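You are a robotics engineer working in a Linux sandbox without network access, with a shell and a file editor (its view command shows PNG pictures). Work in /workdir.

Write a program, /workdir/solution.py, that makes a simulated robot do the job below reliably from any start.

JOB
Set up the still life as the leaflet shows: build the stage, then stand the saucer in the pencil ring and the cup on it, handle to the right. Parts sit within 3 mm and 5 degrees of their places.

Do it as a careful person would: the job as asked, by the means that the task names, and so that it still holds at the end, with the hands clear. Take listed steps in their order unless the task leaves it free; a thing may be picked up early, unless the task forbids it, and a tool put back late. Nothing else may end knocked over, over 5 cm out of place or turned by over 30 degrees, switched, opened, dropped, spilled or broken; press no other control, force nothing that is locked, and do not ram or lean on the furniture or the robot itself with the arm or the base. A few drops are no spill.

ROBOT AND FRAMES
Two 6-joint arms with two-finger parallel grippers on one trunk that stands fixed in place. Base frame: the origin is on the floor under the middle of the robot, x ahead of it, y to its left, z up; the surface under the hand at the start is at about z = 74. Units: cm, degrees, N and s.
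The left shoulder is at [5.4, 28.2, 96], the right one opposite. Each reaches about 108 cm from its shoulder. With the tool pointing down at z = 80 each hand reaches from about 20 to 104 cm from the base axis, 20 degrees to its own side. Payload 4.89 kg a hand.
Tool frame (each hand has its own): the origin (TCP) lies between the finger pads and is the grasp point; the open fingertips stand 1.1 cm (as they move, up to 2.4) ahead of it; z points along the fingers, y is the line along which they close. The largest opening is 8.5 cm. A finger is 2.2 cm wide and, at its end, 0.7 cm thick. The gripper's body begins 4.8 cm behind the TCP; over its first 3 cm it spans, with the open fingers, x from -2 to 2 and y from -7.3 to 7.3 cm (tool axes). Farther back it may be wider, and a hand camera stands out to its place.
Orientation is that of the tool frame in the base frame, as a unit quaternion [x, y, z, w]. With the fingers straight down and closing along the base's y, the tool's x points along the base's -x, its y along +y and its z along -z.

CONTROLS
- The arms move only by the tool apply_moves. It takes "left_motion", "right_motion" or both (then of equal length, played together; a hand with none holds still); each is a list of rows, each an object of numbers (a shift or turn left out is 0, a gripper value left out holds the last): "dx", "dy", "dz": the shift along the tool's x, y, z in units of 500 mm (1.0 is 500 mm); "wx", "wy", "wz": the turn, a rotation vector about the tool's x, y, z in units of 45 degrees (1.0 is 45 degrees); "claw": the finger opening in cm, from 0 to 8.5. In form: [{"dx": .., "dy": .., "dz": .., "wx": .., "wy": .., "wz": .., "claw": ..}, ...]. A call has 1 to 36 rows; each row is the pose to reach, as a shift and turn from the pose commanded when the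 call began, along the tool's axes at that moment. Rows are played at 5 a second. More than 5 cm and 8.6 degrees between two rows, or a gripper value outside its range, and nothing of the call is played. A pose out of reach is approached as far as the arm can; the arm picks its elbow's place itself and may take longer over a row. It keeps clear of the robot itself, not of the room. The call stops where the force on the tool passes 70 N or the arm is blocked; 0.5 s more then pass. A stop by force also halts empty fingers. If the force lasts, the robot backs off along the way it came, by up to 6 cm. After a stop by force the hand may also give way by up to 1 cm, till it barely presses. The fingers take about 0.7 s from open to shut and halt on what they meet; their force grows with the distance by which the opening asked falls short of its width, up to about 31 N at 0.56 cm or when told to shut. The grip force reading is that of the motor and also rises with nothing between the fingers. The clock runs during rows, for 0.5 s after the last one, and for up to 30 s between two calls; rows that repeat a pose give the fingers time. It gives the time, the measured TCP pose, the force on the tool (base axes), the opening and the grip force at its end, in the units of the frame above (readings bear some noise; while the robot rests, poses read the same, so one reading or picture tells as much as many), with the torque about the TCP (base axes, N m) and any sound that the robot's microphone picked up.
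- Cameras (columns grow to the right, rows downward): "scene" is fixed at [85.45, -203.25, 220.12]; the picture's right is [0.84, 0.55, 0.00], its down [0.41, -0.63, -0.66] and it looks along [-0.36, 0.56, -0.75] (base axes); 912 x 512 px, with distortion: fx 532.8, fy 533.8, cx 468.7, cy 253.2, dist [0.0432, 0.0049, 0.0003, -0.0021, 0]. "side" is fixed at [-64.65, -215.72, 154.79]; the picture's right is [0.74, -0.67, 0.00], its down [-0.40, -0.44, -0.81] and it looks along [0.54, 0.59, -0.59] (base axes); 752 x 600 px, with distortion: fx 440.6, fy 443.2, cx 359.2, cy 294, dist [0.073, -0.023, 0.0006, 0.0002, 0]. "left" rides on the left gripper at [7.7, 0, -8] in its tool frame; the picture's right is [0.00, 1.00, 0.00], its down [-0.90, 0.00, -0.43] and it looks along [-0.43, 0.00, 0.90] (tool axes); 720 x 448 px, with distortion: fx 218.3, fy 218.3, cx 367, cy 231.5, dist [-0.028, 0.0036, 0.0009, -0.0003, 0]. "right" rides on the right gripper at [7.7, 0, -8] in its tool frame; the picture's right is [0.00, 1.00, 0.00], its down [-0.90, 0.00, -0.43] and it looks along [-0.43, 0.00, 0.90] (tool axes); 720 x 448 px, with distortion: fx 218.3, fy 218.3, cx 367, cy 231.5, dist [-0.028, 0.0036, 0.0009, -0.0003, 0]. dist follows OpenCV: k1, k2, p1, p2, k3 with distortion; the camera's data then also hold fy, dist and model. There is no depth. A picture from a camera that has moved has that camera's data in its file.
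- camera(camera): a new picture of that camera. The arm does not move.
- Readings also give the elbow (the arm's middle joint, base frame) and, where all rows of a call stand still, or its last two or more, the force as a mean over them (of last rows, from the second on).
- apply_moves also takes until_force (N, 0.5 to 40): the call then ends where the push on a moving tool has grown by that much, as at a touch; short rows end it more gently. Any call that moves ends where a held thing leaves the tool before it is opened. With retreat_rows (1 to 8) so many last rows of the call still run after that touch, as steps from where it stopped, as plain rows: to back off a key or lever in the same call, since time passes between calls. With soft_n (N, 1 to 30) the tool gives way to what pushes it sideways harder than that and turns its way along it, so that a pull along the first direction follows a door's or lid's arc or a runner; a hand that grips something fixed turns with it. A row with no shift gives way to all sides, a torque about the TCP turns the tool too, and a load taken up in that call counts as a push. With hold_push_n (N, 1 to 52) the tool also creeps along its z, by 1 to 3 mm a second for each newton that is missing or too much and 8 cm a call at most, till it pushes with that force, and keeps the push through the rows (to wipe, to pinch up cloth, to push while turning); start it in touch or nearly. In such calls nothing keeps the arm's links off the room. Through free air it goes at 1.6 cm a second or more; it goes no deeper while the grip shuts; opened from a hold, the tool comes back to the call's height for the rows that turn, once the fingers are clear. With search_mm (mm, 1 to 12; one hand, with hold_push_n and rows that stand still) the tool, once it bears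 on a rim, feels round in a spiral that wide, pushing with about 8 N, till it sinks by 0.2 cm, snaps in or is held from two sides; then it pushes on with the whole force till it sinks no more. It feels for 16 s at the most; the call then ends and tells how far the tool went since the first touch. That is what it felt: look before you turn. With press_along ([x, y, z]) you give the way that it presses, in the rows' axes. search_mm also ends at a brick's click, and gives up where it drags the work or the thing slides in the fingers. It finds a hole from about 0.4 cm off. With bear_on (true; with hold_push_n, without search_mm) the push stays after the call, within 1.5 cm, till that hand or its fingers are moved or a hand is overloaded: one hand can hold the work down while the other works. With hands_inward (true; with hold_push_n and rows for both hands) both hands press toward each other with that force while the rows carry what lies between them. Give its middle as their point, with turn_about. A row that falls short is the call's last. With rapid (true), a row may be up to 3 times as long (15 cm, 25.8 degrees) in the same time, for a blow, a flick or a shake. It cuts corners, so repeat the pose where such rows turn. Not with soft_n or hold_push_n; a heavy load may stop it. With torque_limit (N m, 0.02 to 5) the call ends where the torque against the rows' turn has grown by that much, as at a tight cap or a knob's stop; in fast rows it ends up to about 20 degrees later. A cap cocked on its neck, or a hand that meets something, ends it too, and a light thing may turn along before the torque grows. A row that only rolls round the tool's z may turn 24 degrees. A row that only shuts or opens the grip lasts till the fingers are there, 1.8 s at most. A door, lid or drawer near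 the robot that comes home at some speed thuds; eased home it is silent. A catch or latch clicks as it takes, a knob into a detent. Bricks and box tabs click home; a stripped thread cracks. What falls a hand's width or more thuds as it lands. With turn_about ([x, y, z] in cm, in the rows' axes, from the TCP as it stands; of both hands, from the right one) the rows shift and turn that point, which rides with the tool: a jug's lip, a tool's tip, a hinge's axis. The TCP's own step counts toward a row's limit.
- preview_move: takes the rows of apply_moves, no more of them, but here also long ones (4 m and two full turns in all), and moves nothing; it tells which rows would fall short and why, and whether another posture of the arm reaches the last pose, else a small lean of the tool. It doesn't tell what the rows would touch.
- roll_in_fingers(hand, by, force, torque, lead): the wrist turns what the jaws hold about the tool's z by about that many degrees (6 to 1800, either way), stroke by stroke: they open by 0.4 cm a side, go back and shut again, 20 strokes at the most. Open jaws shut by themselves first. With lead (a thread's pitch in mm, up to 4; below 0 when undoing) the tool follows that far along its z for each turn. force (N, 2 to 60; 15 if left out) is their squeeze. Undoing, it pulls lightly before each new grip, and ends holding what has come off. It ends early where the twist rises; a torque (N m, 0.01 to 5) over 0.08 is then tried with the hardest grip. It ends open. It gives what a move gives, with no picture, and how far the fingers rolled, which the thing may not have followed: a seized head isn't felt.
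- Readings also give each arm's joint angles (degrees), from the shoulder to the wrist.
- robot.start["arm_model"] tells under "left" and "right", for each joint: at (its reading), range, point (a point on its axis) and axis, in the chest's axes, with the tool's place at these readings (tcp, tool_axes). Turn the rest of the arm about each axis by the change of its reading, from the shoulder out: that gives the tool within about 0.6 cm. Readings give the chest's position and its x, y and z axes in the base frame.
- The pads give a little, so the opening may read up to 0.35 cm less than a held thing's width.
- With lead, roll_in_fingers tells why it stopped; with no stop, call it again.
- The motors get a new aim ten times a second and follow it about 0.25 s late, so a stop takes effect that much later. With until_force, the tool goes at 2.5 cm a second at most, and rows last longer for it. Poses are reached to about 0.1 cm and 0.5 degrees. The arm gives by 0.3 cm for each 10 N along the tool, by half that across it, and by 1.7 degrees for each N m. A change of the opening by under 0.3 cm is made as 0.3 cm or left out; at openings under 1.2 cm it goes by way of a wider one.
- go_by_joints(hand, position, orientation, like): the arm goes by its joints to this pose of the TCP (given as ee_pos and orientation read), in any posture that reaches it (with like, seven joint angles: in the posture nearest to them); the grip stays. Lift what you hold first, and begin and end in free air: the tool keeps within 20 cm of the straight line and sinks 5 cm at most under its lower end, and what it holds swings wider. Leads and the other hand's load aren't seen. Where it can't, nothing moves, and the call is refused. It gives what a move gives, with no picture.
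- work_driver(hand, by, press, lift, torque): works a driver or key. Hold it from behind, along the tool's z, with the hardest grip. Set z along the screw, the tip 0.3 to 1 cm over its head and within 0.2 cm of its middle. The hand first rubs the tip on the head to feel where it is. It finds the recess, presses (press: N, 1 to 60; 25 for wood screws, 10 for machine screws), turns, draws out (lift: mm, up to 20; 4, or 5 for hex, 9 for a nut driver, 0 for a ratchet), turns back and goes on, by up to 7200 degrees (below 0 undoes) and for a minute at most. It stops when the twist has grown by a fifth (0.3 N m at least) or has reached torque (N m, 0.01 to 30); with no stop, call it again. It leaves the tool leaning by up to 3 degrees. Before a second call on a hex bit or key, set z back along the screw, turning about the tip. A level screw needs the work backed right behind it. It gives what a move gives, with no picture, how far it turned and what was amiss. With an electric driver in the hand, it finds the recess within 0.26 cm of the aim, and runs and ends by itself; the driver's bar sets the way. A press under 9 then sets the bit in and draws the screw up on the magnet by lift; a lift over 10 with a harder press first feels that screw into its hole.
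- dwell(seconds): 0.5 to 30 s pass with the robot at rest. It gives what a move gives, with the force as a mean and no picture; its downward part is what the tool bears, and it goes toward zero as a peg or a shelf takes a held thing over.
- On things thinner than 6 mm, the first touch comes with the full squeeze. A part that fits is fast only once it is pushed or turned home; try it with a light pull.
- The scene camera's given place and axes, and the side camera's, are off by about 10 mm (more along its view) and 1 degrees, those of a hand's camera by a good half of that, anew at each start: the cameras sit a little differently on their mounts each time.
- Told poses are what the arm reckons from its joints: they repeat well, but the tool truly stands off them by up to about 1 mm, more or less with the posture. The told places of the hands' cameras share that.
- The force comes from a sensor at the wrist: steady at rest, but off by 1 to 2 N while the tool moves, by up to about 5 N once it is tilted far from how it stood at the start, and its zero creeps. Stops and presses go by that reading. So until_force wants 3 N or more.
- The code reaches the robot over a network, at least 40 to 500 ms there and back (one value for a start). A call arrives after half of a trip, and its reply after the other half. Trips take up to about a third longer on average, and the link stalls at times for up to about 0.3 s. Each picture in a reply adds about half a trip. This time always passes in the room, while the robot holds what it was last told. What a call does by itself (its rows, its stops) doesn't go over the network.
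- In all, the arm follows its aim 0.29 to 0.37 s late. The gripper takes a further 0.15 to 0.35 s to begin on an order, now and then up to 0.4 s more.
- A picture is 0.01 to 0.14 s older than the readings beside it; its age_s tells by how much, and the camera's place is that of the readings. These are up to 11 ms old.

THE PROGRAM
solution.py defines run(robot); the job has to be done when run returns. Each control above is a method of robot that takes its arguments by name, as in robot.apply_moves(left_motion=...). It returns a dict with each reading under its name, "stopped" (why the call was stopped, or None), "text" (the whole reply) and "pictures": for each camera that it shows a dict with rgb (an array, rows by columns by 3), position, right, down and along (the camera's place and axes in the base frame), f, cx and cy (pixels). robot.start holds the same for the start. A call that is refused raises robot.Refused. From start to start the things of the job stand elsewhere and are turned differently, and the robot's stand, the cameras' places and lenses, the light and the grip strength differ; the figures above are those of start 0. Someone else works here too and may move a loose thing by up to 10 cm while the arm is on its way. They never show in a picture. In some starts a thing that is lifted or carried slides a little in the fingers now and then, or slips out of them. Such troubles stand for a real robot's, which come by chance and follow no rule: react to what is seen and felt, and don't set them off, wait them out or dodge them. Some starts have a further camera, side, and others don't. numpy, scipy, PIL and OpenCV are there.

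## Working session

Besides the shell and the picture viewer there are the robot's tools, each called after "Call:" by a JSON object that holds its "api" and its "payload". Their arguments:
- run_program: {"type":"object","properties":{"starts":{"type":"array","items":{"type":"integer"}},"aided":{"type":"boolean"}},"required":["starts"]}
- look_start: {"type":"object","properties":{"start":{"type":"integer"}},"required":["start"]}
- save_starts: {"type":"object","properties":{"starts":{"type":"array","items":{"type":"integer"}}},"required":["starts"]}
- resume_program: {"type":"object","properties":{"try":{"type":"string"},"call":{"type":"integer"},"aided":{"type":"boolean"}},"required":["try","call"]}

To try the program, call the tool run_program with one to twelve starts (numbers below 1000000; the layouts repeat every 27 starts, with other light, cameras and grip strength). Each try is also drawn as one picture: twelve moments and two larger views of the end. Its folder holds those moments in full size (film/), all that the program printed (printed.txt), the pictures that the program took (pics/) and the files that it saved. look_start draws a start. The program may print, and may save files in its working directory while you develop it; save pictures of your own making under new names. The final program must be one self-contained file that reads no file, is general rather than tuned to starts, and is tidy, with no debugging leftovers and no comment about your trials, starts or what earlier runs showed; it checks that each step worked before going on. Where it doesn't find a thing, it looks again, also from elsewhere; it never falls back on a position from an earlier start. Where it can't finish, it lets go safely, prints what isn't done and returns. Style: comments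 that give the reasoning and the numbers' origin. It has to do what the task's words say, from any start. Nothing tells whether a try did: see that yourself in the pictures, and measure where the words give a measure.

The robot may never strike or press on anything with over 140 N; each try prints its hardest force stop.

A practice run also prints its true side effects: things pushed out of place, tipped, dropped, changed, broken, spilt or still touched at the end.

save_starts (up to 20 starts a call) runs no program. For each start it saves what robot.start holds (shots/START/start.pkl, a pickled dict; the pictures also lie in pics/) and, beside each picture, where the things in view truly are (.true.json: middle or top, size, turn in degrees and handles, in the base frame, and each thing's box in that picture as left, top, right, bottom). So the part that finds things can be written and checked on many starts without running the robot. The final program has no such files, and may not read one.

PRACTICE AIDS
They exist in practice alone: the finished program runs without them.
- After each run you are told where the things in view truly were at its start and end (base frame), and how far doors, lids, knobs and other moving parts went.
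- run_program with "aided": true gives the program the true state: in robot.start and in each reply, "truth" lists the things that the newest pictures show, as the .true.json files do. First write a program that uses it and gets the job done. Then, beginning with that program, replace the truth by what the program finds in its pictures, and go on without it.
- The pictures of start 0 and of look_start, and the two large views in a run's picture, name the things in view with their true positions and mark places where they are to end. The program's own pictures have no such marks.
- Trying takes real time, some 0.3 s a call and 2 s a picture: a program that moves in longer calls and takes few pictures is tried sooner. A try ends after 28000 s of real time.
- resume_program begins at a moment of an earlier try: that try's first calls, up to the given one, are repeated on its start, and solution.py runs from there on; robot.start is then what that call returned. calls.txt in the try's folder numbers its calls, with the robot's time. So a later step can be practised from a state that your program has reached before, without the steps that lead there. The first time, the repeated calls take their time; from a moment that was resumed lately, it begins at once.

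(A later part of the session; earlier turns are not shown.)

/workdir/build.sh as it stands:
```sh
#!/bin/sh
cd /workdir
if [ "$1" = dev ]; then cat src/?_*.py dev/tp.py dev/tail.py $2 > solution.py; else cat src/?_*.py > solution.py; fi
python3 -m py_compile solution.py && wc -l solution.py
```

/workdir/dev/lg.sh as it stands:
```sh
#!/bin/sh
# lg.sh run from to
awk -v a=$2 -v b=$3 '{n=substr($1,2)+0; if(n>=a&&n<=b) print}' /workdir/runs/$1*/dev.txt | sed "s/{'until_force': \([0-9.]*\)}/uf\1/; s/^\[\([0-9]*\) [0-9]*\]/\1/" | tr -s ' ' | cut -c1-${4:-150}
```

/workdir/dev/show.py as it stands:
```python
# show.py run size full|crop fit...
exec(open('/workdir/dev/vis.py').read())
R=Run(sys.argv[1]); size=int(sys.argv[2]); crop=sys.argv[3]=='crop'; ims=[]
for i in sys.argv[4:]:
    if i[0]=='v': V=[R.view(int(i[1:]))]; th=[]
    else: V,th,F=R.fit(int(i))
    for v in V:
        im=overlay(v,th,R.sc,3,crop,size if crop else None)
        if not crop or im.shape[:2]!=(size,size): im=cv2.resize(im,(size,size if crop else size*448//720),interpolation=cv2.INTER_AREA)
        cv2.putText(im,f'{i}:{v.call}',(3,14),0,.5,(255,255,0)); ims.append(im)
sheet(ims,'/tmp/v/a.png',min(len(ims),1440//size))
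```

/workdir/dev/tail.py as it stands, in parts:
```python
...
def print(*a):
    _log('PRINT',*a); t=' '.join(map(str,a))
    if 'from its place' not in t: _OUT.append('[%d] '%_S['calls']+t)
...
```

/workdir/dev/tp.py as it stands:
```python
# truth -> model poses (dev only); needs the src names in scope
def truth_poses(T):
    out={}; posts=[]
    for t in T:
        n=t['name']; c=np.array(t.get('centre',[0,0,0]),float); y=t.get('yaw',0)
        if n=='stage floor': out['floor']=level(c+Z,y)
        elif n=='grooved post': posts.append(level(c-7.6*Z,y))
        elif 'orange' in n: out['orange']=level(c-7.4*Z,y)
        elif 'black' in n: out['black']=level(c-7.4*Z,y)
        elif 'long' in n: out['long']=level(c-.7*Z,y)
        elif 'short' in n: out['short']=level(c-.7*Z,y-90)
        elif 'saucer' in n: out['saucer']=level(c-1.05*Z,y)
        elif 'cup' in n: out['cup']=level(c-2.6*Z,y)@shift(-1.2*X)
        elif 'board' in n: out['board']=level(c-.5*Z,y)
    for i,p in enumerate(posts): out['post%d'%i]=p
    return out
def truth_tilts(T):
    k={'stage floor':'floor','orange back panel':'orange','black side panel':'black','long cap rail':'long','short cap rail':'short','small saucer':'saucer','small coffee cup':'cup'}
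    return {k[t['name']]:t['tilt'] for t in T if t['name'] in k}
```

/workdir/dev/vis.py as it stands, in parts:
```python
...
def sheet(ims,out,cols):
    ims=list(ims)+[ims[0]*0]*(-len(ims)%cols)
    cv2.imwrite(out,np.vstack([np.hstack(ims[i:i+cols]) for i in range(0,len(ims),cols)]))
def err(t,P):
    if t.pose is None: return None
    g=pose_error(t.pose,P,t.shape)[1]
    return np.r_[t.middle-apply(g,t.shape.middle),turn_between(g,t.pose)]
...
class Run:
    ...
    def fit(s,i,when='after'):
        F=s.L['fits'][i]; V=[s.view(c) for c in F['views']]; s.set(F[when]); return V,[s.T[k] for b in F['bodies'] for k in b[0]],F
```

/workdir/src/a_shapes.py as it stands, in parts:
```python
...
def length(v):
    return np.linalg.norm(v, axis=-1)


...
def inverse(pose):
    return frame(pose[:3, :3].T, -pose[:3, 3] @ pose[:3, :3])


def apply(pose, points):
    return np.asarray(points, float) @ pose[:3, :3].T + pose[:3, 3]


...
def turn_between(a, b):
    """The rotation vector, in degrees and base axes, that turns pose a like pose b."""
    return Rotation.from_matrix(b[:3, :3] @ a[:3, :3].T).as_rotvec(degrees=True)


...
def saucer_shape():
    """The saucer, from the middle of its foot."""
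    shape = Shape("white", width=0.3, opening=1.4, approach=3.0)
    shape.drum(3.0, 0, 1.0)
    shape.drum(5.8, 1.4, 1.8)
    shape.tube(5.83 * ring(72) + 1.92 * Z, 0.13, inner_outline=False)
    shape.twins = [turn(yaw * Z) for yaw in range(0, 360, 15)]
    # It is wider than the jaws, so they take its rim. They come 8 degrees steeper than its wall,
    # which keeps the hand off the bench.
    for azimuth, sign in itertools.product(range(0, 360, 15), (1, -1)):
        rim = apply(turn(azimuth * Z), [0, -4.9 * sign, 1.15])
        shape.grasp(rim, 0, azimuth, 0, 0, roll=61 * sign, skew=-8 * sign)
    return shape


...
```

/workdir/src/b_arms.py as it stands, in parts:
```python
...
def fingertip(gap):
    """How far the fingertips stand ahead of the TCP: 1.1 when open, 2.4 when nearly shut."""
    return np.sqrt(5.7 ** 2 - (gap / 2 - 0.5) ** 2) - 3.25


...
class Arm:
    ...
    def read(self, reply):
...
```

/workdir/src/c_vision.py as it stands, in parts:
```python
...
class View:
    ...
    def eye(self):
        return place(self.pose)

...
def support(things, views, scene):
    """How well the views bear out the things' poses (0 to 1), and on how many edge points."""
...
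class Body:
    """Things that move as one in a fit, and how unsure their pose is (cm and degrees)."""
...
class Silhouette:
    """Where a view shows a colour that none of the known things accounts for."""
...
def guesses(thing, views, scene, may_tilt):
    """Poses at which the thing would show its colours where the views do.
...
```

```bash
cd /workdir; python3 - <<'E'
exec(open('/workdir/dev/vis.py').read())
R=Run('010')
for i in (102,104,106):
    st=R.L['fits'][i]['before']; a=[a for a in st['arms'].values() if a['load']][0]
    H=inverse(a['hold']); tip=apply(H,fingertip(.3)*Z)
    print(i,'tool z in saucer',H[:3,2],np.degrees(np.arccos(-H[2,2])),'tip r,z',length(tip[:2]),tip[2],'tool',a['pose'][:3,2],a['pose'][:3,3],a['gap'])
E
dev/lg.sh 010 367 376;  dev/lg.sh 010 389 395
```

```text
102 tool z in saucer [ 0.77 -0.21 -0.6 ] 52.99999999999999 tip r,z 4.900000000000001 1.25 tool [ 0.8  -0.01 -0.6 ] [66.71  2.95 82.47] 0.41
104 tool z in saucer [ 0.85 -0.22 -0.47] 61.65399169055632 tip r,z 4.829474691422294 1.4231234855280857 tool [ 0.88 -0.   -0.47] [66.52  3.04 82.46] 0.41
106 tool z in saucer [ 0.85 -0.22 -0.47] 61.65399169055632 tip r,z 4.829474691422294 1.4231234855280857 tool [ 0.88 -0.   -0.47] [66.52  3.04 82.46] 0.41
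367 seek#99 saucer [362, 364, 367] 0.81 saucer err [ 0.01 0.02 -0.01] [-0.3 -0.2 0.1]
367 grasp right [ 65.86 -18.61 78. ] z [ 0.8 0.01 -0.6 ] x [ 0.02 -1. -0. ] skew 0
368 r 4 1.4 [ 78.61 -23.32 87.35] F [ 0. -1.4 -0.2] T [ 0.23 -0.02 -0.04] gap 1.44 
371 fit#100 [371] [0.81] saucer err [0.06 0.04 0.13] [-0. 0.6 0.1]
373 r 8 uf8 [ 65.93 -18.49 78.03] F [0.6 2. 0.1] T [-0.23 0.02 -0.18] gap 1.44 
374 r 4 0 [ 65.93 -18.5 78.12] F [1.5 1.7 3. ] T [-0.19 -0.24 -0.19] gap 0.52 
375 r 9 uf30 [ 65.92 -18.53 81.57] F [ 0.5 2. -1.3] T [-0.25 0.02 -0.2 ] gap 0.41 
390 aligned [-0.01 -0.02 -0.02] at [73.56 2.86 77.98]
391 r 13 uf3 [66.46 3.05 79.72] F [1.3 2.2 0. ] T [-0.21 0. -0.25] gap 0.41 stopped in row 13 (right hand): the force on the tool change
392 r 4 1.4 [66.46 3.05 79.73] F [0.7 1.8 0.2] T [-0.22 -0.06 -0.18] gap 1.41 
395 fit#107 [394, 395] [0.7 0.4] floor err [ 0.13 -0.05 0.06] [0. 0. 0.2] saucer err [0.06 0.04 0.01] [-0.2 0.3 -0.2]
395 PRINT the saucer is 1.7 mm and 0.4 degrees from its place
395 === mount cup
```

```bash
cd /workdir; sed -e "s/^    print(s,\*o.*/    sc.saucer.pose=P['saucer']; sc.cup.pose=None\n    for a in arms:\n        pk,h,c=ways_to_pick(sc,a,sc.saucer); print(a.name,len(pk)); r=Room(sc,a,without=[sc.saucer]); tl=np.array([g@sc.saucer.shape.grasps[k][1] for g in sc.goals(sc.saucer) for k in(0,1)]); ok=a.reaches(tl); print(np.c_[tl[:,:2,2],np.array(r.gaps(tl,.3)).T,setting_strain(r,sc.saucer.shape,tl)][ok\&(r.gaps(tl,.3)[1]>-.6)])/" /tmp/t4.py > /tmp/t5.py; python3 /tmp/t5.py 23; python3 /tmp/t4.py 23
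```

```text
left 11
[[ 0.87 -0.03  0.45  1.32   inf]
 [ 0.85  0.2   0.45  1.1    inf]
 [ 0.77  0.41  0.45  0.59   inf]
 [ 0.64  0.6   0.45  0.34   inf]
 [ 0.46  0.74  0.45  0.31   inf]
 [ 0.26  0.84  0.45  0.49   inf]
 [ 0.74 -0.46  0.45  0.59   inf]
 [ 0.84 -0.26  0.45  1.1    inf]
 [ 0.87 -0.03  0.45  1.32   inf]
 [ 0.85  0.2   0.45  1.1    inf]
 [ 0.77  0.41  0.45  0.59   inf]
 [ 0.46  0.74  0.45  0.31   inf]
 [ 0.26  0.84  0.45  0.49   inf]
 [ 0.74 -0.46  0.45  0.42   inf]
 [ 0.84 -0.26  0.45  1.1    inf]]
right 25
[[ 0.87 -0.03  0.45  1.32   inf]
 [ 0.85  0.2   0.45  1.1    inf]
 [ 0.77  0.41  0.45  0.59   inf]
 [ 0.64  0.6   0.45  0.34   inf]
 [ 0.46  0.74  0.45  0.31   inf]
 [ 0.26  0.84  0.45  0.49   inf]
 [ 0.03  0.87  0.45  0.49   inf]
 [-0.2   0.85  0.45  0.49   inf]
 [ 0.74 -0.46  0.45  0.59   inf]
 [ 0.84 -0.26  0.45  1.1    inf]
 [ 0.87 -0.03  0.45  1.32   inf]
 [ 0.85  0.2   0.45  1.1    inf]
 [ 0.77  0.41  0.45  0.59   inf]
 [ 0.64  0.6   0.45  0.34   inf]
 [ 0.46  0.74  0.45  0.31   inf]
 [ 0.26  0.84  0.45  0.49   inf]
 [-0.2   0.85  0.45 -0.46   inf]
 [ 0.74 -0.46  0.45  0.42   inf]
 [ 0.84 -0.26  0.45  1.1    inf]]
23 po:l0/0 path9[-2. -5.] po:l15/0 po:l15/0 or:r30/0 bl:l5/0 lo:r15/0 sh:l0/0 SAUCER(0) cu:r0/0 1
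```

```bash
cd /workdir; sed -i 's/\[0, -4.9 \* sign, 1.15\]/[0, -4.9 * sign, 1.3]/' src/a_shapes.py; ./build.sh dev; python3 /tmp/t4.py $(seq 0 26) | grep -c SAUCER
```

```text
2053 solution.py
0
```

Call:
{"api": "run_program", "payload": {"starts": [0,1,3,8,10,14], "aided": true}}

```text
start 0: the program ran to its end; ended at 963 s after 386 calls; force stops 0; side effects: none; picture: runs/011_start0/film.png
truly, at the start (base frame, cm): stage floor middle [85.9, 4.2, 76.2], turned 100.0 degrees; grooved post middle [87.1, 43.8, 84.9], turned -86.0 degrees; grooved post middle [87.5, 36.8, 84.9], turned -86.0 degrees; grooved post middle [88.0, 29.8, 84.9], turned -86.0 degrees; orange back panel middle [94.4, -25.9, 82.6], turned -86.0 degrees; black side panel middle [73.4, 23.5, 82.6], turned 4.0 degrees; long cap rail middle [101.1, -30.1, 75.2], turned 80.0 degrees; short cap rail middle [71.2, 33.9, 75.9], turned -52.0 degrees; small saucer middle [66.8, -18.3, 76.2], turned -82.0 degrees; small coffee cup middle [84.9, -36.4, 77.8], turned -67.0 degrees; still life work board middle [79.7, 4.2, 75.7], turned -86.0 degrees
truly, at the end (base frame, cm): stage floor middle [73.0, 5.0, 76.2], turned -86.0 degrees; grooved post middle [64.5, 14.3, 84.9], turned -85.0 degrees; grooved post middle [80.1, 15.4, 84.9], turned -86.0 degrees; grooved post middle [81.5, -4.2, 84.9], turned 94.0 degrees; orange back panel middle [80.9, 5.5, 84.6], turned -86.0 degrees; black side panel middle [72.3, 14.9, 84.6], turned 4.0 degrees; long cap rail middle [80.9, 5.6, 92.9], turned -86.0 degrees; short cap rail middle [72.3, 14.9, 92.9], turned -86.0 degrees; small saucer middle [71.9, 4.5, 78.2], turned -83.0 degrees; small coffee cup middle [71.9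, 3.2, 80.2], turned -84.0 degrees
[215] restage long cap rail
[215] nudge long cap rail
[228] restage long cap rail
[228] nudge long cap rail
[257] once more: there is no clear way for the right arm
[257] once more: there is no clear way for the right arm
[257] trouble: there is no clear way for the right arm
[386] the still life is set up
calls 386 pics 110 cpu 56

start 1: the program ran to its end; ended at 778 s after 337 calls; force stops 0; side effects: none; picture: runs/011_start1/film.png
truly, at the start (base frame, cm): stage floor middle [71.9, 9.4, 76.2], turned 15.0 degrees; grooved post middle [89.5, 43.4, 84.9], turned -87.0 degrees; grooved post middle [89.9, 36.4, 84.9], turned -87.0 degrees; grooved post middle [90.3, 29.4, 84.9], turned -87.0 degrees; orange back panel middle [96.4, -26.3, 82.6], turned -87.0 degrees; black side panel middle [75.7, 23.3, 82.6], turned 3.0 degrees; long cap rail middle [88.2, -28.5, 75.9], turned -104.0 degrees; short cap rail middle [75.1, 35.7, 75.9], turned 49.0 degrees; small saucer middle [66.2, -18.5, 76.0], turned 44.0 degrees; small coffee cup middle [76.8, -39.5, 77.8], turned -10.0 degrees
truly, at the end (base frame, cm): stage floor middle [73.2, 5.8, 76.2], turned -87.0 degrees; grooved post middle [64.9, 15.2, 84.9], turned -87.0 degrees; grooved post middle [80.5, 16.0, 84.9], turned -87.0 degrees; grooved post middle [81.6, -3.6, 84.9], turned -177.0 degrees; orange back panel middle [81.0, 6.1, 84.6], turned -87.0 degrees; black side panel middle [72.7, 15.6, 84.6], turned 3.0 degrees; long cap rail middle [81.0, 6.2, 92.9], turned -87.0 degrees; short cap rail middle [72.7, 15.6, 92.9], turned -87.0 degrees; small saucer middle [72.1, 5.2, 78.2], turned -98.0 degrees; small coffee cup middle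 [72.0, 4.1, 80.2], turned -86.0 degrees
[337] the still life is set up
calls 337 pics 97 cpu 35

start 3: the program ran to its end; ended at 248 s after 100 calls; force stops 0; side effects: none; picture: runs/011_start3/film.png
truly, at the start (base frame, cm): stage floor middle [71.6, -1.5, 76.2], turned -177.0 degrees; grooved post middle [91.6, 39.6, 84.9], turned -91.0 degrees; grooved post middle [91.5, 32.6, 84.9], turned -91.0 degrees; grooved post middle [91.4, 25.6, 84.9], turned -91.0 degrees; orange back panel middle [93.3, -30.4, 82.6], turned -91.0 degrees; black side panel middle [76.3, 20.6, 82.6], turned -1.0 degrees; long cap rail middle [69.9, -33.4, 75.9], turned -5.0 degrees; short cap rail middle [76.1, 33.1, 75.9], turned -27.0 degrees; small saucer middle [72.0, -20.2, 76.2], turned -100.0 degrees; small coffee cup middle [70.3, -48.5, 76.1], turned -33.0 degrees
truly, at the end (base frame, cm): stage floor middle [72.2, -1.4, 76.2], turned -178.0 degrees; grooved post middle [92.8, 39.5, 84.9], turned -92.0 degrees; grooved post middle [92.6, 32.5, 84.9], turned -92.0 degrees; grooved post middle [92.4, 25.5, 84.9], turned -92.0 degrees; orange back panel middle [93.6, -30.6, 82.6], turned -92.0 degrees; black side panel middle [77.2, 20.6, 82.6], turned -2.0 degrees; long cap rail middle [70.2, -33.2, 75.9], turned -6.0 degrees; short cap rail middle [77.1, 33.1, 75.9], turned -28.0 degrees; small saucer middle [72.4, -20.1, 76.2], turned -101.0 degrees; small coffee cup middle [70.3, -48.5, 76.1], turned -33.0 degrees
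[50] trouble: the post is not where it was
[62] trouble: the post is not where it was
[74] trouble: the post is not where it was
[87] trouble: the post is not where it was
[99] trouble: the post is not where it was
[100] not in place: post, post, post, orange back panel, black side panel, long cap rail, short cap rail, saucer, cup
calls 100 pics 41 cpu 16

start 8: the program ran to its end; ended at 193 s after 88 calls; force stops 0; side effects: none; picture: runs/011_start8/film.png
truly, at the start (base frame, cm): stage floor middle [71.8, 7.0, 76.2], turned 166.0 degrees; grooved post middle [91.1, 40.0, 84.9], turned -89.0 degrees; grooved post middle [91.2, 33.0, 84.9], turned -89.0 degrees; grooved post middle [91.3, 26.0, 84.9], turned -89.0 degrees; orange back panel middle [94.8, -29.9, 82.6], turned -89.0 degrees; black side panel middle [76.4, 20.6, 82.6], turned 1.0 degrees; long cap rail middle [87.5, -29.0, 75.9], turned -89.0 degrees; short cap rail middle [98.7, 34.3, 75.3], turned 5.0 degrees; small saucer middle [76.5, -18.7, 76.2], turned -44.0 degrees; small coffee cup middle [70.2, -38.1, 77.8], turned -105.0 degrees
truly, at the end (base frame, cm): stage floor middle [71.8, 7.0, 76.2], turned 166.0 degrees; grooved post middle [91.1, 40.0, 84.9], turned -89.0 degrees; grooved post middle [91.2, 33.0, 84.9], turned -89.0 degrees; grooved post middle [91.3, 26.0, 84.9], turned -90.0 degrees; orange back panel middle [94.8, -29.9, 82.6], turned -89.0 degrees; black side panel middle [76.4, 20.6, 82.6], turned 1.0 degrees; long cap rail middle [87.5, -29.0, 75.9], turned -89.0 degrees; short cap rail middle [98.7, 34.3, 75.3], turned 5.0 degrees; small saucer middle [76.5, -18.7, 76.2], turned -44.0 degrees; small coffee cup middle [70.2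, -38.1, 77.8], turned -105.0 degrees
[49] trouble: the post is not where it was
[59] trouble: the post is not where it was
[67] trouble: the post is not where it was
[77] trouble: the post is not where it was
[87] trouble: the post is not where it was
[88] not in place: post, post, post, orange back panel, black side panel, long cap rail, short cap rail, saucer, cup
calls 88 pics 36 cpu 15

start 10: the program ran to its end; ended at 830 s after 339 calls; force stops 0; side effects: none; picture: runs/011_start10/film.png
truly, at the start (base frame, cm): stage floor middle [86.0, 4.9, 76.2], turned -87.0 degrees; grooved post middle [93.3, 44.4, 84.9], turned -87.0 degrees; grooved post middle [93.7, 37.4, 84.9], turned -87.0 degrees; grooved post middle [94.1, 30.4, 84.9], turned -87.0 degrees; orange back panel middle [100.0, -25.3, 82.6], turned -87.0 degrees; black side panel middle [79.4, 24.3, 82.6], turned 3.0 degrees; long cap rail middle [94.0, -32.0, 75.9], turned -75.0 degrees; short cap rail middle [69.9, 19.0, 75.9], turned 93.0 degrees; small saucer middle [81.4, -16.9, 76.2], turned 98.0 degrees; small coffee cup middle [80.7, -38.2, 77.8], turned -129.0 degrees
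truly, at the end (base frame, cm): stage floor middle [76.4, 1.9, 76.2], turned -87.0 degrees; grooved post middle [84.7, -7.5, 84.9], turned -87.0 degrees; grooved post middle [68.1, 11.3, 84.9], turned -87.0 degrees; grooved post middle [83.7, 12.1, 84.9], turned -87.0 degrees; orange back panel middle [84.2, 2.3, 84.6], turned -87.0 degrees; black side panel middle [75.9, 11.7, 84.6], turned 3.0 degrees; long cap rail middle [84.2, 2.3, 92.9], turned -87.0 degrees; short cap rail middle [75.9, 11.8, 92.9], turned -87.0 degrees; small saucer middle [75.3, 1.3, 78.2], turned 100.0 degrees; small coffee cup middle [75.4, 0.1, 80.2], turned -85.0 degrees
[339] the still life is set up
calls 339 pics 97 cpu 34

start 14: the program ran to its end; ended at 650 s after 260 calls; force stops 0; side effects: none; picture: runs/011_start14/film.png
truly, at the start (base frame, cm): stage floor middle [74.8, -1.3, 76.2], turned 72.0 degrees; grooved post middle [88.6, 39.0, 84.9], turned -88.0 degrees; grooved post middle [88.8, 32.0, 84.9], turned -88.0 degrees; grooved post middle [89.1, 25.0, 84.9], turned -88.0 degrees; orange back panel middle [93.4, -30.9, 82.6], turned -88.0 degrees; black side panel middle [74.2, 19.3, 82.6], turned 2.0 degrees; long cap rail middle [101.9, -27.7, 74.7], turned -85.0 degrees; short cap rail middle [70.0, 31.8, 75.9], turned 125.0 degrees; small saucer middle [73.4, -23.0, 76.2], turned -88.0 degrees; small coffee cup middle [79.9, -47.8, 76.1], turned 4.0 degrees
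truly, at the end (base frame, cm): stage floor middle [73.5, 0.0, 76.2], turned -88.0 degrees; grooved post middle [65.4, 9.6, 84.9], turned -88.0 degrees; grooved post middle [81.0, 10.1, 84.9], turned -88.0 degrees; grooved post middle [81.6, -9.6, 84.9], turned 92.0 degrees; orange back panel middle [81.4, 0.1, 84.6], turned -88.0 degrees; black side panel middle [73.2, 9.8, 84.6], turned 2.0 degrees; long cap rail middle [106.4, -35.5, 74.7], turned -92.0 degrees; short cap rail middle [70.0, 31.8, 75.9], turned 125.0 degrees; small saucer middle [73.4, -23.0, 76.2], turned -88.0 degrees; small coffee cup middle [79.9, -47.8, 76.1], turned 4.0 degrees
[226] trouble: the long cap rail is not where it was
[234] restage long cap rail
[234] nudge long cap rail
[234] trouble: the long cap rail lies where the fingers cannot take it
[242] restage long cap rail
[242] nudge long cap rail
[242] trouble: the long cap rail lies where the fingers cannot take it
[251] restage long cap rail
[251] nudge long cap rail
[251] trouble: the long cap rail lies where the fingers cannot take it
[259] restage long cap rail
[259] nudge long cap rail
[259] trouble: the long cap rail lies where the fingers cannot take it
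[260] not in place: long cap rail, short cap rail, saucer, cup
calls 260 pics 77 cpu 46
```

```bash
cd /workdir; dev/lg.sh 011_start3 36 62 130; echo; dev/lg.sh 011_start8 40 59 130
```

```text
41 fit#19 [36, 37, 40, 41] [0.58] board err [0.1 0.03 0.03] [0. 0. 0.3]
41 fit#20 [36, 37, 40, 41] [0.54] post0 err [-0. 0.13 0.13] [-0.2 -0.2 0.4]
41 fit#21 [36, 37, 40, 41] [0.51] post1 err [-0. 0.15 0.13] [ 0.1 -0.5 1.4]
41 fit#22 [36, 37, 40, 41] [0.52] post2 err [-0.01 0.17 0.09] [ 0.8 -0.4 0.5]
41 fit#23 [36, 37, 40, 41] [0.77] orange err [0.1 0.01 0.06] [-0.2 1.7 0.2]
41 fit#24 [36, 37, 40, 41] [0.83] black err [0.03 0.14 0.1 ] [ 1.9 -0.1 0.1]
41 seek#25 long cap rail [36, 37, 40, 41] 0.75 long err [0.16 0.13 0.28] [ 1.8 -0.3 -0.4]
41 seek#26 short cap rail [36, 37, 40, 41] 0.76 short err [0.05 0.06 0.2 ] [-2.7 -4.9 0. ]
41 seek#27 saucer [36, 37, 40, 41] 0.93 saucer err [0.1 0.03 0.11] [ 0.4 -0.4 2.6]
41 seek#28 cup [36, 37, 40, 41] 0.39 cup err [0.07 0.04 0.33] [ 81. -24. -20.3]
41 === mount post
46 fit#29 [44, 46] [0.65] post0 err [-0.01 0.15 0.12] [0. 0.1 0.6]
46 grasp left [91.4 25.91 90.7 ] z [-0. -0.26 -0.97] x [-0.01 -0.97 0.26] skew 0
47 l 4 4.0 [94.04 26.01 97.71] F [ 0.5 -0.4 0.9] T [0.07 0.12 0.02] gap 4.01 
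50 fit#30 [50] [0.2] post0 err [-0.05 0.19 0.12] [0.1 0. 0.6]
50 seek#31 post [50] 0.08 post0 err [-6.12 13.63 -9.43] [-90.9 1.2 4.4]
50 PRINT trouble: the post is not where it was
51 === mount post
55 seek#32 post [54, 55] 0.4 post0 err [ 7.96 1.03 -8.73] [103. -15.9 -24.5]
62 seek#33 post [58, 60, 62] 0.09 post0 err [ 8.87 1.14 -8.56] [ 94.6 -13.7 -37.6]
62 PRINT trouble: the post is not where it was

40 fit#19 [35, 36, 39, 40] [0.64] board err [ 0.06 0.01 -0. ] [-0. 0. -0.2]
40 fit#20 [35, 36, 39, 40] [0.61] post0 err [ 0.01 -0.04 0.06] [-0.2 -0.2 -0.8]
40 fit#21 [35, 36, 39, 40] [0.57] post1 err [ 0.03 -0.03 0.06] [ 0.1 -0.7 0. ]
40 fit#22 [35, 36, 39, 40] [0.58] post2 err [ 0.04 -0.01 0.07] [ 0.2 -0.2 -0.4]
40 fit#23 [35, 36, 39, 40] [0.78] orange err [-0.06 -0.04 0.1 ] [-0.1 1.8 -0.3]
40 fit#24 [35, 36, 39, 40] [0.82] black err [-0.05 -0.03 0.06] [ 2. -0.1 -0.5]
40 seek#25 long cap rail [35, 36, 39, 40] 0.8 long err [-0.04 -0. 0.23] [ 0.1 0.9 -0.3]
40 seek#26 short cap rail [35, 36, 39, 40] 0.72 short err [ 0.03 -0.06 0.15] [-3.1 35.3 0.1]
40 seek#27 saucer [35, 36, 39, 40] 0.94 saucer err [-0.03 0.03 0.04] [ 0.3 -0. 5.4]
40 seek#28 cup [35, 36, 39, 40] 0.6 cup err [0.02 0.07 0.47] [-0.8 -0.8 0.6]
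40 === mount post
45 fit#29 [43, 45] [0.69] post0 err [ 0.02 -0.03 0.05] [-0.2 0.1 -1.1]
45 grasp left [91.33 26.15 90.64] z [-0. -0.26 -0.96] x [-0. -0.96 0.26] skew 0
46 l 4 4.0 [ 91.86 30.44 100.81] F [-1.1 -0.7 -0.6] T [ 0.1 -0.19 0.03] gap 4.03 
49 fit#30 [49] [0.21] post0 err [ 0.01 -0.01 0.05] [-0.1 0.1 -1. ]
49 seek#31 post [49] 0.14 post0 err [-6.02 12.9 -9.65] [ 69.6 -78.9 62.6]
49 PRINT trouble: the post is not where it was
50 === mount post
54 seek#32 post [53, 54] 0.42 post0 err [ 8.29 8.23 -9.75] [-100.7 27.3 -13.4]
59 seek#33 post [57, 59] 0.09 post0 err [-2.13 6.74 -8.44] [-18.2 93.1 19.9]
59 PRINT trouble: the post is not where it was
```

```bash
cd /workdir; python3 dev/show.py 011_start3 480 full 30 32; cp /tmp/v/a.png /tmp/v/b.png; python3 dev/show.py 011_start8 480 full 30 32; python3 - <<'E'
import cv2,numpy as np
cv2.imwrite('/tmp/v/a.png',np.vstack([cv2.imread('/tmp/v/b.png'),cv2.imread('/tmp/v/a.png')]))
E
cat > dev/moves.py <<'E'
# when did things move (truth) though not held
exec(open('/workdir/dev/vis.py').read())
for n in sys.argv[1:]:
    R=Run(n); last={}
    for v in R.L['views']:
        for t in v['truth'] or []:
            k=t['name']; c=np.array(t['centre'])
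            if 'post' in k: continue
            if k in last and length(c-last[k][0])>.25 and not any(a['load'] for a in v['arms'].values()) and abs(c[2]-last[k][0][2])<2: print(n,last[k][1],'->',v['call'],k,last[k][0],c,t['yaw'],t['tilt'],'tcp',[a['pose'][:3,3].round() for a in v['arms'].values()])
            last[k]=c,v['call']
E
python3 dev/moves.py 011_start3 011_start14 011_start0; grep -v "fit#\|seek#" runs/011_start3/dev.txt | tail -12 | cut -c1-120
```

```text
011_start3 60 -> 60 easel upright [100.5  38.   48. ] [100.5  48.   48. ] -90.0 0 tcp [array([100.,  41.,  90.]), array([ 62., -38., 112.])]
011_start3 60 -> 72 easel upright [100.5  48.   48. ] [100.5  38.   48. ] -90.0 0 tcp [array([100.,  28.,  88.]), array([ 62., -38., 112.])]
011_start3 82 -> 82 easel upright [100.5  38.   48. ] [100.5  48.   48. ] -90.0 0 tcp [array([83., 41., 87.]), array([ 62., -38., 112.])]
011_start3 84 -> 84 easel upright [100.5  48.   48. ] [100.5  38.   48. ] -90.0 0 tcp [array([92., 48., 89.]), array([ 62., -38., 112.])]
011_start3 84 -> 87 stage floor [71.6 -1.5 76.2] [72.2 -1.4 76.2] -178.0 0 tcp [array([88., 28., 85.]), array([ 62., -38., 112.])]
011_start3 84 -> 87 orange back panel [ 93.3 -30.4  82.6] [ 93.6 -30.6  82.6] -92.0 2 tcp [array([88., 28., 85.]), array([ 62., -38., 112.])]
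011_start3 84 -> 87 black side panel [76.3 20.6 82.6] [77.2 20.6 82.6] -2.0 3 tcp [array([88., 28., 85.]), array([ 62., -38., 112.])]
011_start3 84 -> 87 long cap rail [ 69.9 -33.4  75.9] [ 70.2 -33.2  75.9] -6.0 0 tcp [array([88., 28., 85.]), array([ 62., -38., 112.])]
011_start3 84 -> 87 short cap rail [76.1 33.1 75.9] [77.1 33.1 75.9] -28.0 0 tcp [array([88., 28., 85.]), array([ 62., -38., 112.])]
011_start3 84 -> 87 small saucer [ 72.  -20.2  76.2] [ 72.4 -20.1  76.2] -101.0 0 tcp [array([88., 28., 85.]), array([ 62., -38., 112.])]
011_start3 82 -> 87 still life work board [81.   0.8 75.7] [81.7  0.8 75.7] -92.0 0 tcp [array([88., 28., 85.]), array([ 62., -38., 112.])]
011_start3 97 -> 97 easel upright [100.5  38.   48. ] [100.5  48.   48. ] -90.0 0 tcp [array([102.,  37.,  90.]), array([ 62., -38., 112.])]
011_start3 99 -> 99 easel upright [100.5  48.   48. ] [100.5  38.   48. ] -90.0 0 tcp [array([88., 46., 87.]), array([ 62., -38., 112.])]
011_start14 71 -> 83 stage floor [74.8 -1.3 76.2] [73.5  0.  76.2] -88.0 0 tcp [array([78., -6., 97.]), array([ 62., -38., 112.])]
011_start14 223 -> 226 long cap rail [101.9 -27.7  74.7] [106.4 -35.5  74.7] -92.0 0 tcp [array([ 62.,  38., 112.]), array([101., -29.,  80.])]
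011_start0 72 -> 85 stage floor [85.9  4.2 76.2] [73.   5.  76.2] -86.0 0 tcp [array([72., -7., 96.]), array([ 62., -38., 112.])]
011_start0 215 -> 223 long cap rail [101.1 -30.2  75.2] [101.4 -30.2  74.7] 79.0 0 tcp [array([ 62.,  38., 112.]), array([ 95., -28.,  85.])]
011_start0 228 -> 237 long cap rail [101.4 -30.2  74.7] [101.9 -30.3  74.7] 78.0 0 tcp [array([ 62.,  38., 112.]), array([ 93., -26.,  86.])]
[46 111] grasp left [91.4  25.91 90.7 ] z [-0.   -0.26 -0.97] x [-0.01 -0.97  0.26] skew 0
[47 114]    l 4 4.0 [94.04 26.01 97.71] F [ 0.5 -0.4  0.9] T [0.07 0.12 0.02] gap 4.01 
[50 124] PRINT trouble: the post is not where it was
[51 129] === mount post
[62 151] PRINT trouble: the post is not where it was
[63 156] === mount post
[74 178] PRINT trouble: the post is not where it was
[75 183] === mount post
[87 212] PRINT trouble: the post is not where it was
[88 219] === mount post
[99 242] PRINT trouble: the post is not where it was
[100 248] PRINT not in place: post, post, post, orange back panel, black side panel, long cap rail, short cap rail, sauc
```

View /tmp/v/a.png

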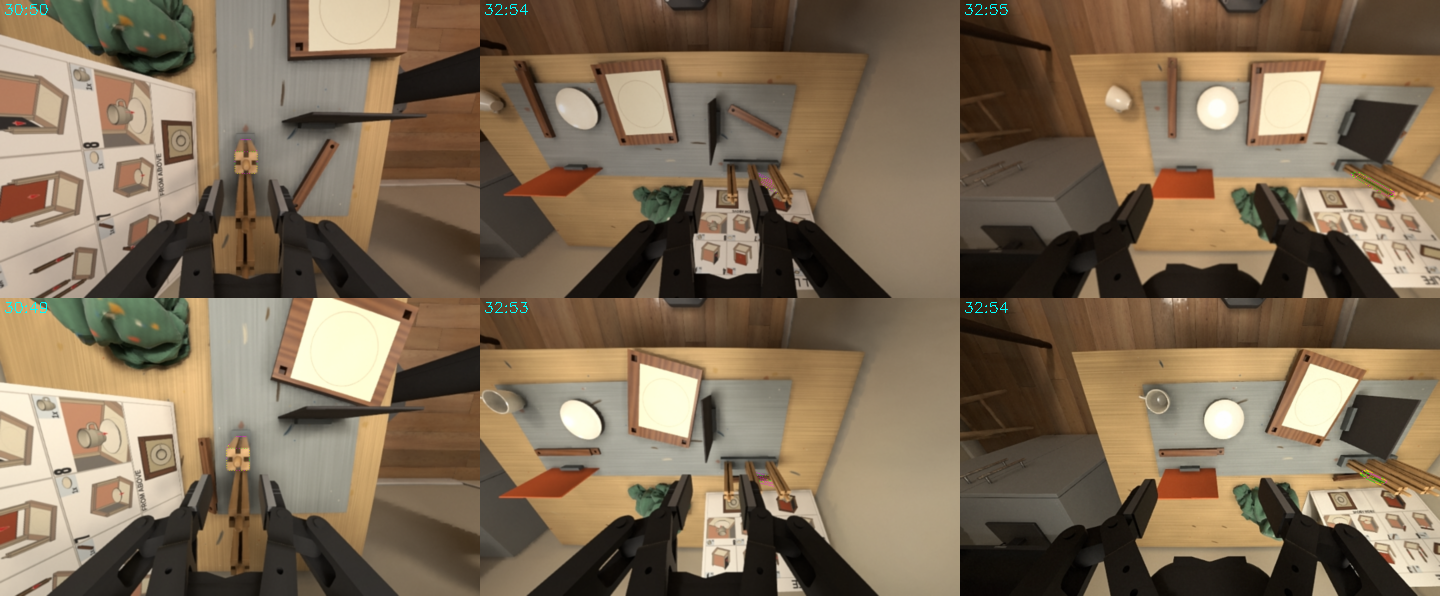

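```bash
cd /workdir; dev/lg.sh 011_start0 215 275 140 | grep -v "seek#.*floor"; grep -h "from its place" runs/011_start{0,1,10,14}/dev.txt | sed 's/.*PRINT the //; s/ degrees from its place//; s/ mm and / /; s/ is / /' | tr '\n' ';'
```

```text
215 seek#61 long cap rail [210, 213, 215] 0.8 long err [0.04 0.03 0.12] [ 5.6 31.6 -0.3]
215 PRINT restage long cap rail
215 PRINT nudge long cap rail
216 r 4 0 [ 97.64 -29.83 86.33] F [ 0.4 0.8 -0.3] T [-0.08 0.05 -0.02] gap 0.0 
218 r 14 uf4 [ 98.22 -29.65 77.97] F [-0.8 -0.9 0.3] T [ 0.14 -0.1 0.03] gap 0.0 
219 r 9 uf6 [ 99.52 -29.9 77.89] F [-0.7 -0.6 -0.6] T [ 0.07 -0.1 0.02] gap 0.0 
220 r 7 uf6 [ 98.5 -29.69 77.94] F [-0.4 -0.3 -0.7] T [ 0.04 -0.06 0.01] gap 0.0 
221 === mount long cap rail
228 seek#62 long cap rail [223, 226, 228] 0.5 long err [ 0.31 -0.01 0.38] [ 6.7 36.3 -0.9]
228 PRINT restage long cap rail
228 PRINT nudge long cap rail
229 r 4 0 [ 93.24 -34.6 84.93] F [ 0.4 0.7 -0.6] T [-0.09 0.03 -0.01] gap 0.0 
231 r 14 uf4 [ 98.7 -29.62 77.19] F [-0.5 -0.4 0.5] T [ 0.06 -0.03 0.02] gap 0.0 stopped in row 14 (right hand): the force on the tool chang
233 r 8 uf6 [ 99.8 -29.85 77.33] F [ 0.1 0.6 -0.1] T [-0.09 0.03 0. ] gap 0.0 
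234 r 7 uf6 [ 98.82 -29.64 77.36] F [ 0.1 -0.1 -0.2] T [ 0.02 0.02 -0.01] gap 0.0 
235 === mount long cap rail
242 seek#63 long cap rail [237, 240, 242] 0.53 long err [ 0.05 -0.01 0.15] [ 3.1 5.4 -179.5]
242 grasp right [101.15 -32.94 76.98] z [ 0.17 0.29 -0.94] x [-0.16 -0.93 -0.32] skew 5
243 r 4 3.5 [ 93.4 -26.98 85.37] F [ 0. -0.4 -0.3] T [ 0.06 -0.01 0. ] gap 3.49 
246 fit#64 [246] [0.57] long err [-0.01 -0.08 0.15] [ 3. 5.3 -179.8]
248 r 8 uf8 [101.04 -33.02 76.99] F [ 1.2 -0.4 1.5] T [-0.01 0.22 0.02] gap 3.49 
249 r 4 0 [101.03 -33.04 77.04] F [ 0.7 -0.8 2.2] T [ 0.04 0.2 -0.02] gap 2.45 
250 r 9 uf30 [101.07 -33.01 80.43] F [ 0. -0.6 -0.3] T [0.03 0.03 0. ] gap 2.45 
256 fit#65 [253, 255, 256] [0.69] floor err [ 0.08 0.03 -0.01] [-0. -0. 0.]
256 fit#66 [253, 255, 256] [0.5] long err [ 0.05 -0. 0.11] [ 0.2 7. 179.8]
256 fit#67 [253, 255, 256] [0.42] long err [ 0.05 -0.04 0.03] [174.7 12.3 -0.4]
256 fit#68 [253, 255, 256] [0.47] long err [ 0.05 -0.05 0.01] [ 12.6 -179.1 7.8]
256 fit#69 [253, 255, 256] [0.76] long err [ 0.06 -0.01 0.11] [-8.4 0.6 -0. ]
256 fit#70 [253, 255, 256] [0.76 0.89 0.6 0.67 0.72] long err [ 0.05 -0. 0.08] [-8.4 0.8 -0. ] floor err [ 0.09 0.01 -0.01] [-0. -0. 0.1]
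257 PRINT once more: there is no clear way for the right arm
257 PRINT once more: there is no clear way for the right arm
257 PRINT trouble: there is no clear way for the right arm
259 r 18 uf3 [ 85.68 -20.16 78.2 ] F [ 0.5 -1.1 1. ] T [0.01 0.15 0.01] gap 2.41 stopped in row 17 (right hand): the force on the tool chang
260 r 4 3.5 [ 85.68 -20.16 78.2 ] F [ 0.7 -1.2 0.3] T [0.11 0.14 0.01] gap 3.53 
262 === mount long cap rail
269 seek#71 long cap rail [264, 266, 269] 0.7 long err [ 0.06 -0.04 0.11] [-0.2 -0.5 -0.2]
269 grasp right [ 86.25 -16.62 78.17] z [-0.04 -0.26 -0.97] x [-0.14 -0.96 0.26] skew 0
270 r 4 3.5 [ 82.62 -14.83 87.02] F [ 0. -0.4 -1.5] T [ 0.03 0.05 -0.05] gap 3.53 
273 fit#72 [273] [0.71] long err [ 0.02 -0.03 0.11] [ 0.1 -0. -0.3]
275 r 9 uf8 [ 86.13 -16.66 78.17] F [-0.9 0.1 0. ] T [ 0.01 -0.14 0.05] gap 3.53 
post 0.5 0.1;post 0.4 0.4;post 1.0 0.3;orange back panel 1.1 0.7;black side panel 0.7 0.8;long cap rail 0.6 0.3;short cap rail 2.9 0.3;saucer 1.2 0.4;cup 1.5 0.8;post 0.5 0.6;post 0.2 0.8;post 0.5 0.5;orange back panel 0.5 0.8;black side panel 0.8 0.5;long cap rail 0.5 0.1;short cap rail 1.5 0.3;saucer 1.4 1.0;cup 1.6 0.4;post 0.2 0.8;post 0.3 0.4;post 0.3 0.3;orange back panel 0.3 0.4;black side panel 0.7 0.4;long cap rail 0.6 0.6;short cap rail 1.1 0.2;saucer 1.2 0.4;cup 1.7 1.2;post 1.1 0.5;post 0.5 0.2;post 0.5 0.2;orange back panel 1.5 0.8;black side panel 0.3 0.3;
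```

```bash
cd /workdir; ls runs/011_start0; cut -c1-80 runs/011_start0/printed.txt | tail -3; python3 dev/show.py 011_start0 480 crop 62 63
```

```text
calls.txt
dev.txt
film
film.png
log.pkl
pics
printed.txt
solution.py
[257] trouble: there is no clear way for the right arm
[386] the still life is set up
calls 386 pics 110 cpu 56
```

View /tmp/v/a.png

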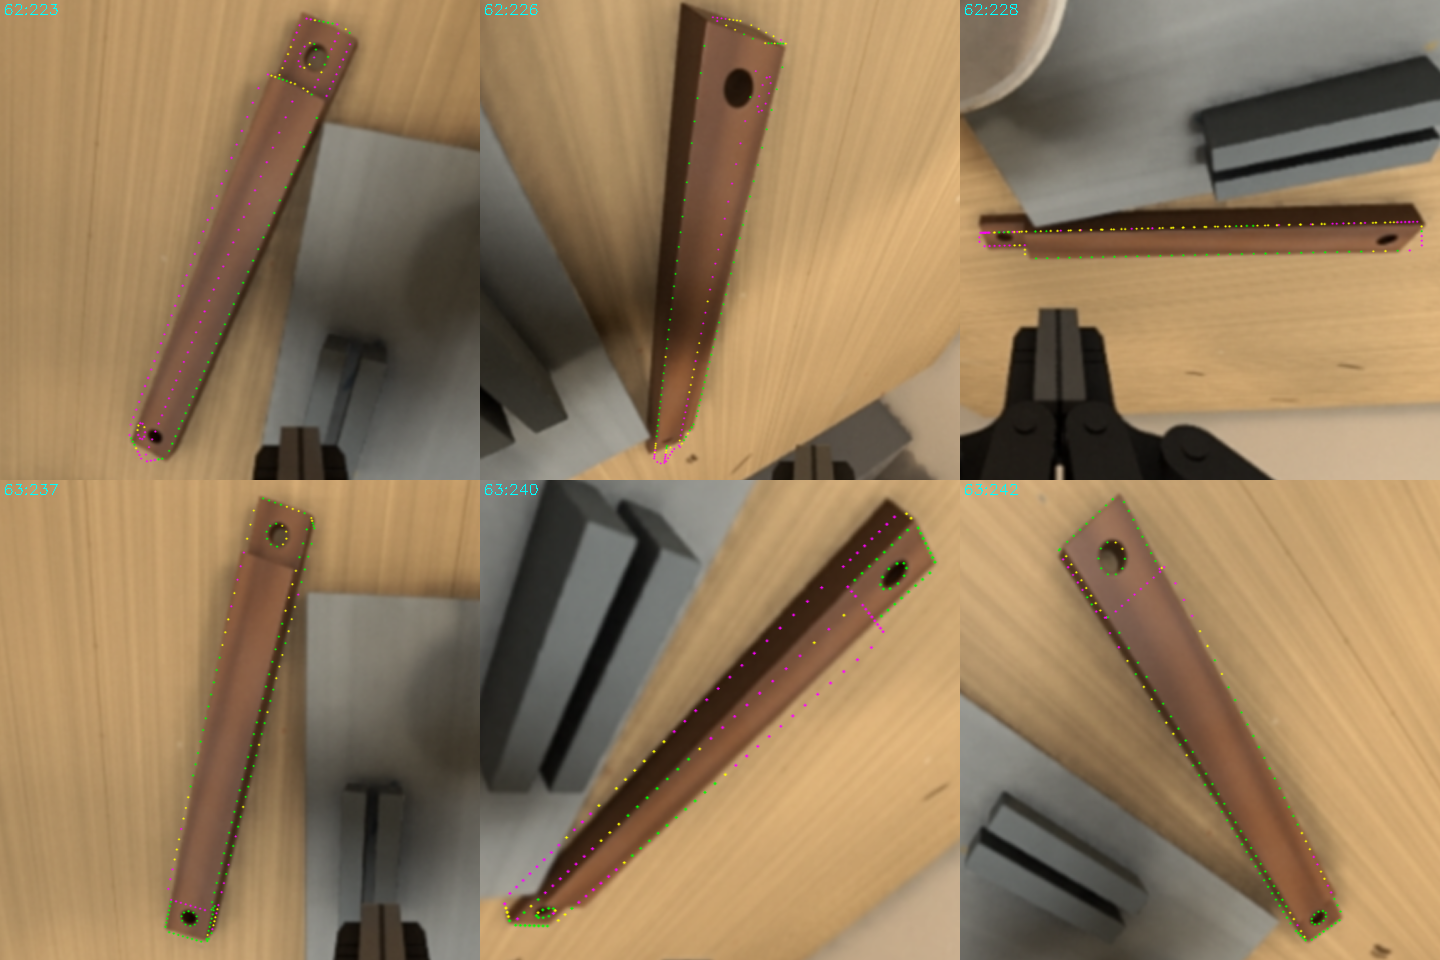

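```bash
cd /workdir; cat > /tmp/t6.py <<'E'
exec(open('/workdir/dev/vis.py').read())
R=Run('011_start0'); ims=[]
for i in (62,63):
    V,(t,),F=R.fit(i,'before'); P=truth_poses(F['after']['truth'])['long']
    G=guesses(t,V,R.sc,True)
    for g in G+[P]:
        t.pose=g; e0=err(t,P); q0=support([t],V,R.sc)[0]; q=fit([Body([t],.5,.4,8,8)],V,R.sc); print(i,e0,round(q0,2),'->',np.array(q),err(t,P))
    for v in V:
        im=v.rgb[:,:,::-1].astype(np.uint8).copy(); s=Silhouette(v,'brown',R.sc,t); im[v.masks['brown']]=(255,0,0); im[s.gap==0]=(0,255,0); ims.append(cv2.resize(im,(480,299)))
sheet(ims,'/tmp/v/a.png',3)
E
python3 /tmp/t6.py
```

```text
62 [ -0.02   0.07   0.9    0.     0.   178.88] 0.19 -> [0.49] [ -0.01  -0.01   0.15  -1.66  -5.78 179.86]
62 [ 0.11 -0.1   0.47  6.89 34.32 -0.69] 0.3 -> [0.5] [ 0.29 -0.05  0.37  6.84 36.5  -0.94]
62 [  -0.5     0.26    1.22 -124.93   24.31  127.27] 0.15 -> [0.27] [  -0.69    0.3     1.26 -129.32   26.03  122.39]
62 [ 0.07 -0.14  0.49  6.9  34.31 -0.71] 0.29 -> [0.5] [ 0.29 -0.04  0.38  6.8  36.52 -0.96]
62 [0. 0. 0. 0. 0. 0.] 0.57 -> [0.71] [-0.03 -0.    0.13 -0.08  0.33 -0.32]
63 [  0.31   0.08   0.25   0.     0.   179.75] 0.25 -> [0.53] [   0.05   -0.01    0.15    3.37    5.28 -179.57]
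63 [ 0.01 -0.12  0.55  7.19 34.25  0.29] 0.38 -> [0.49] [ 0.26 -0.09  0.26  9.16 43.65  0.13]
63 [  -0.13    0.26    0.64 -124.12   26.97  127.02] 0.18 -> [0.36] [   0.08    0.02    0.59  115.95  -24.43 -135.33]
63 [ 0.01 -0.12  0.55  7.19 34.25  0.29] 0.38 -> [0.48] [ 0.25 -0.09  0.29  9.21 43.89  0.12]
63 [0. 0. 0. 0. 0. 0.] 0.52 -> [0.75] [ 0.03 -0.02  0.12 -0.11  0.4   0.08]
```

View /tmp/v/a.png

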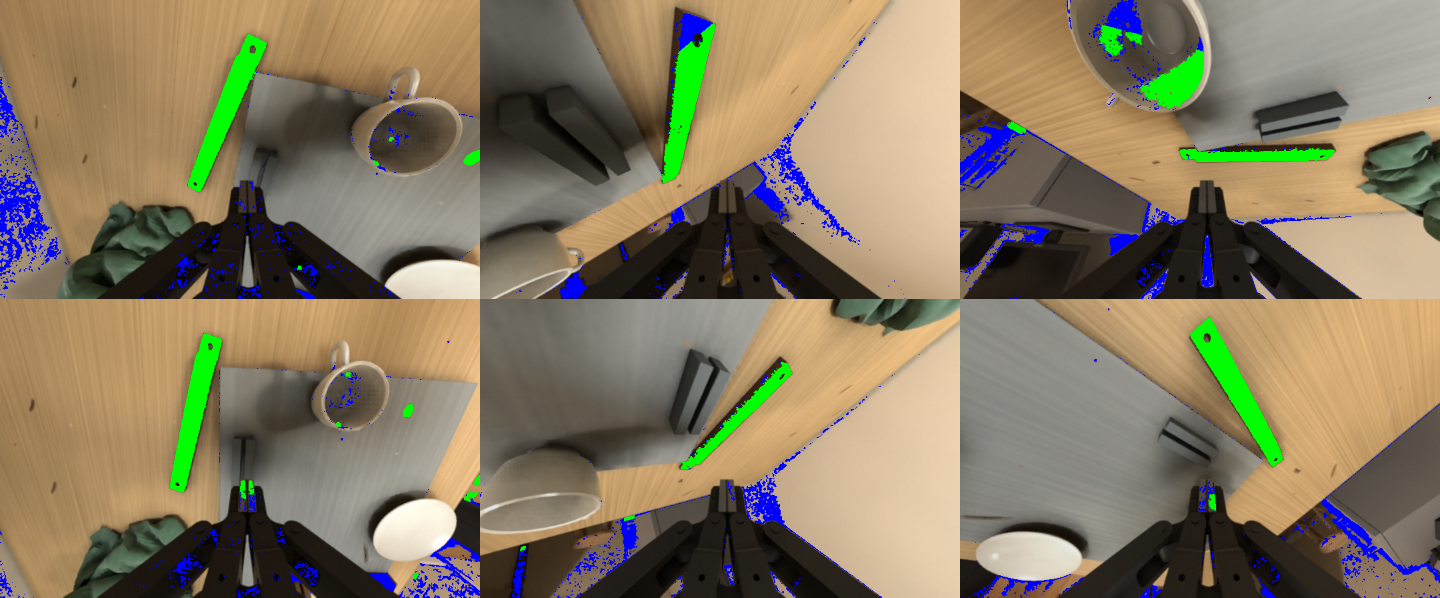

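```bash
cd /workdir; cat > dev/slid.py <<'E'
exec(open('/workdir/dev/vis.py').read())
for d in sorted(glob.glob('/workdir/runs/'+sys.argv[1]+'*')):
    R=Run(os.path.basename(d)); o=[]
    for F in R.L['fits']:
        if len(F['bodies'])>1 and F['bodies'][1][0]==['floor']:
            k=F['bodies'][0][0][0]; a=[a for a in F['after']['arms'].values() if a['load']][0]
            M=inverse(a['pose'])@F['after']['poses'][k]@inverse(a['hold']); s=apply(M,1.5*Z)-1.5*Z; r=turn_between(np.eye(4),M)
            if length(s)>.3 or length(r)>3: o.append(f"{F['after']['call']} {k} {s.round(1)} {r.round()}")
    print(os.path.basename(d),'; '.join(o))
E
python3 dev/slid.py 011
```

```text
011_start0 256 long [-4.2  0.   1.9] [ -58.   -2. -170.]; 347 saucer [0.1 0.2 0.3] [-1.  0.  1.]
011_start1 
011_start10 157 orange [-0.3  0.1  0.2] [-0.  0.  0.]
011_start14 
011_start3 
011_start8 
```

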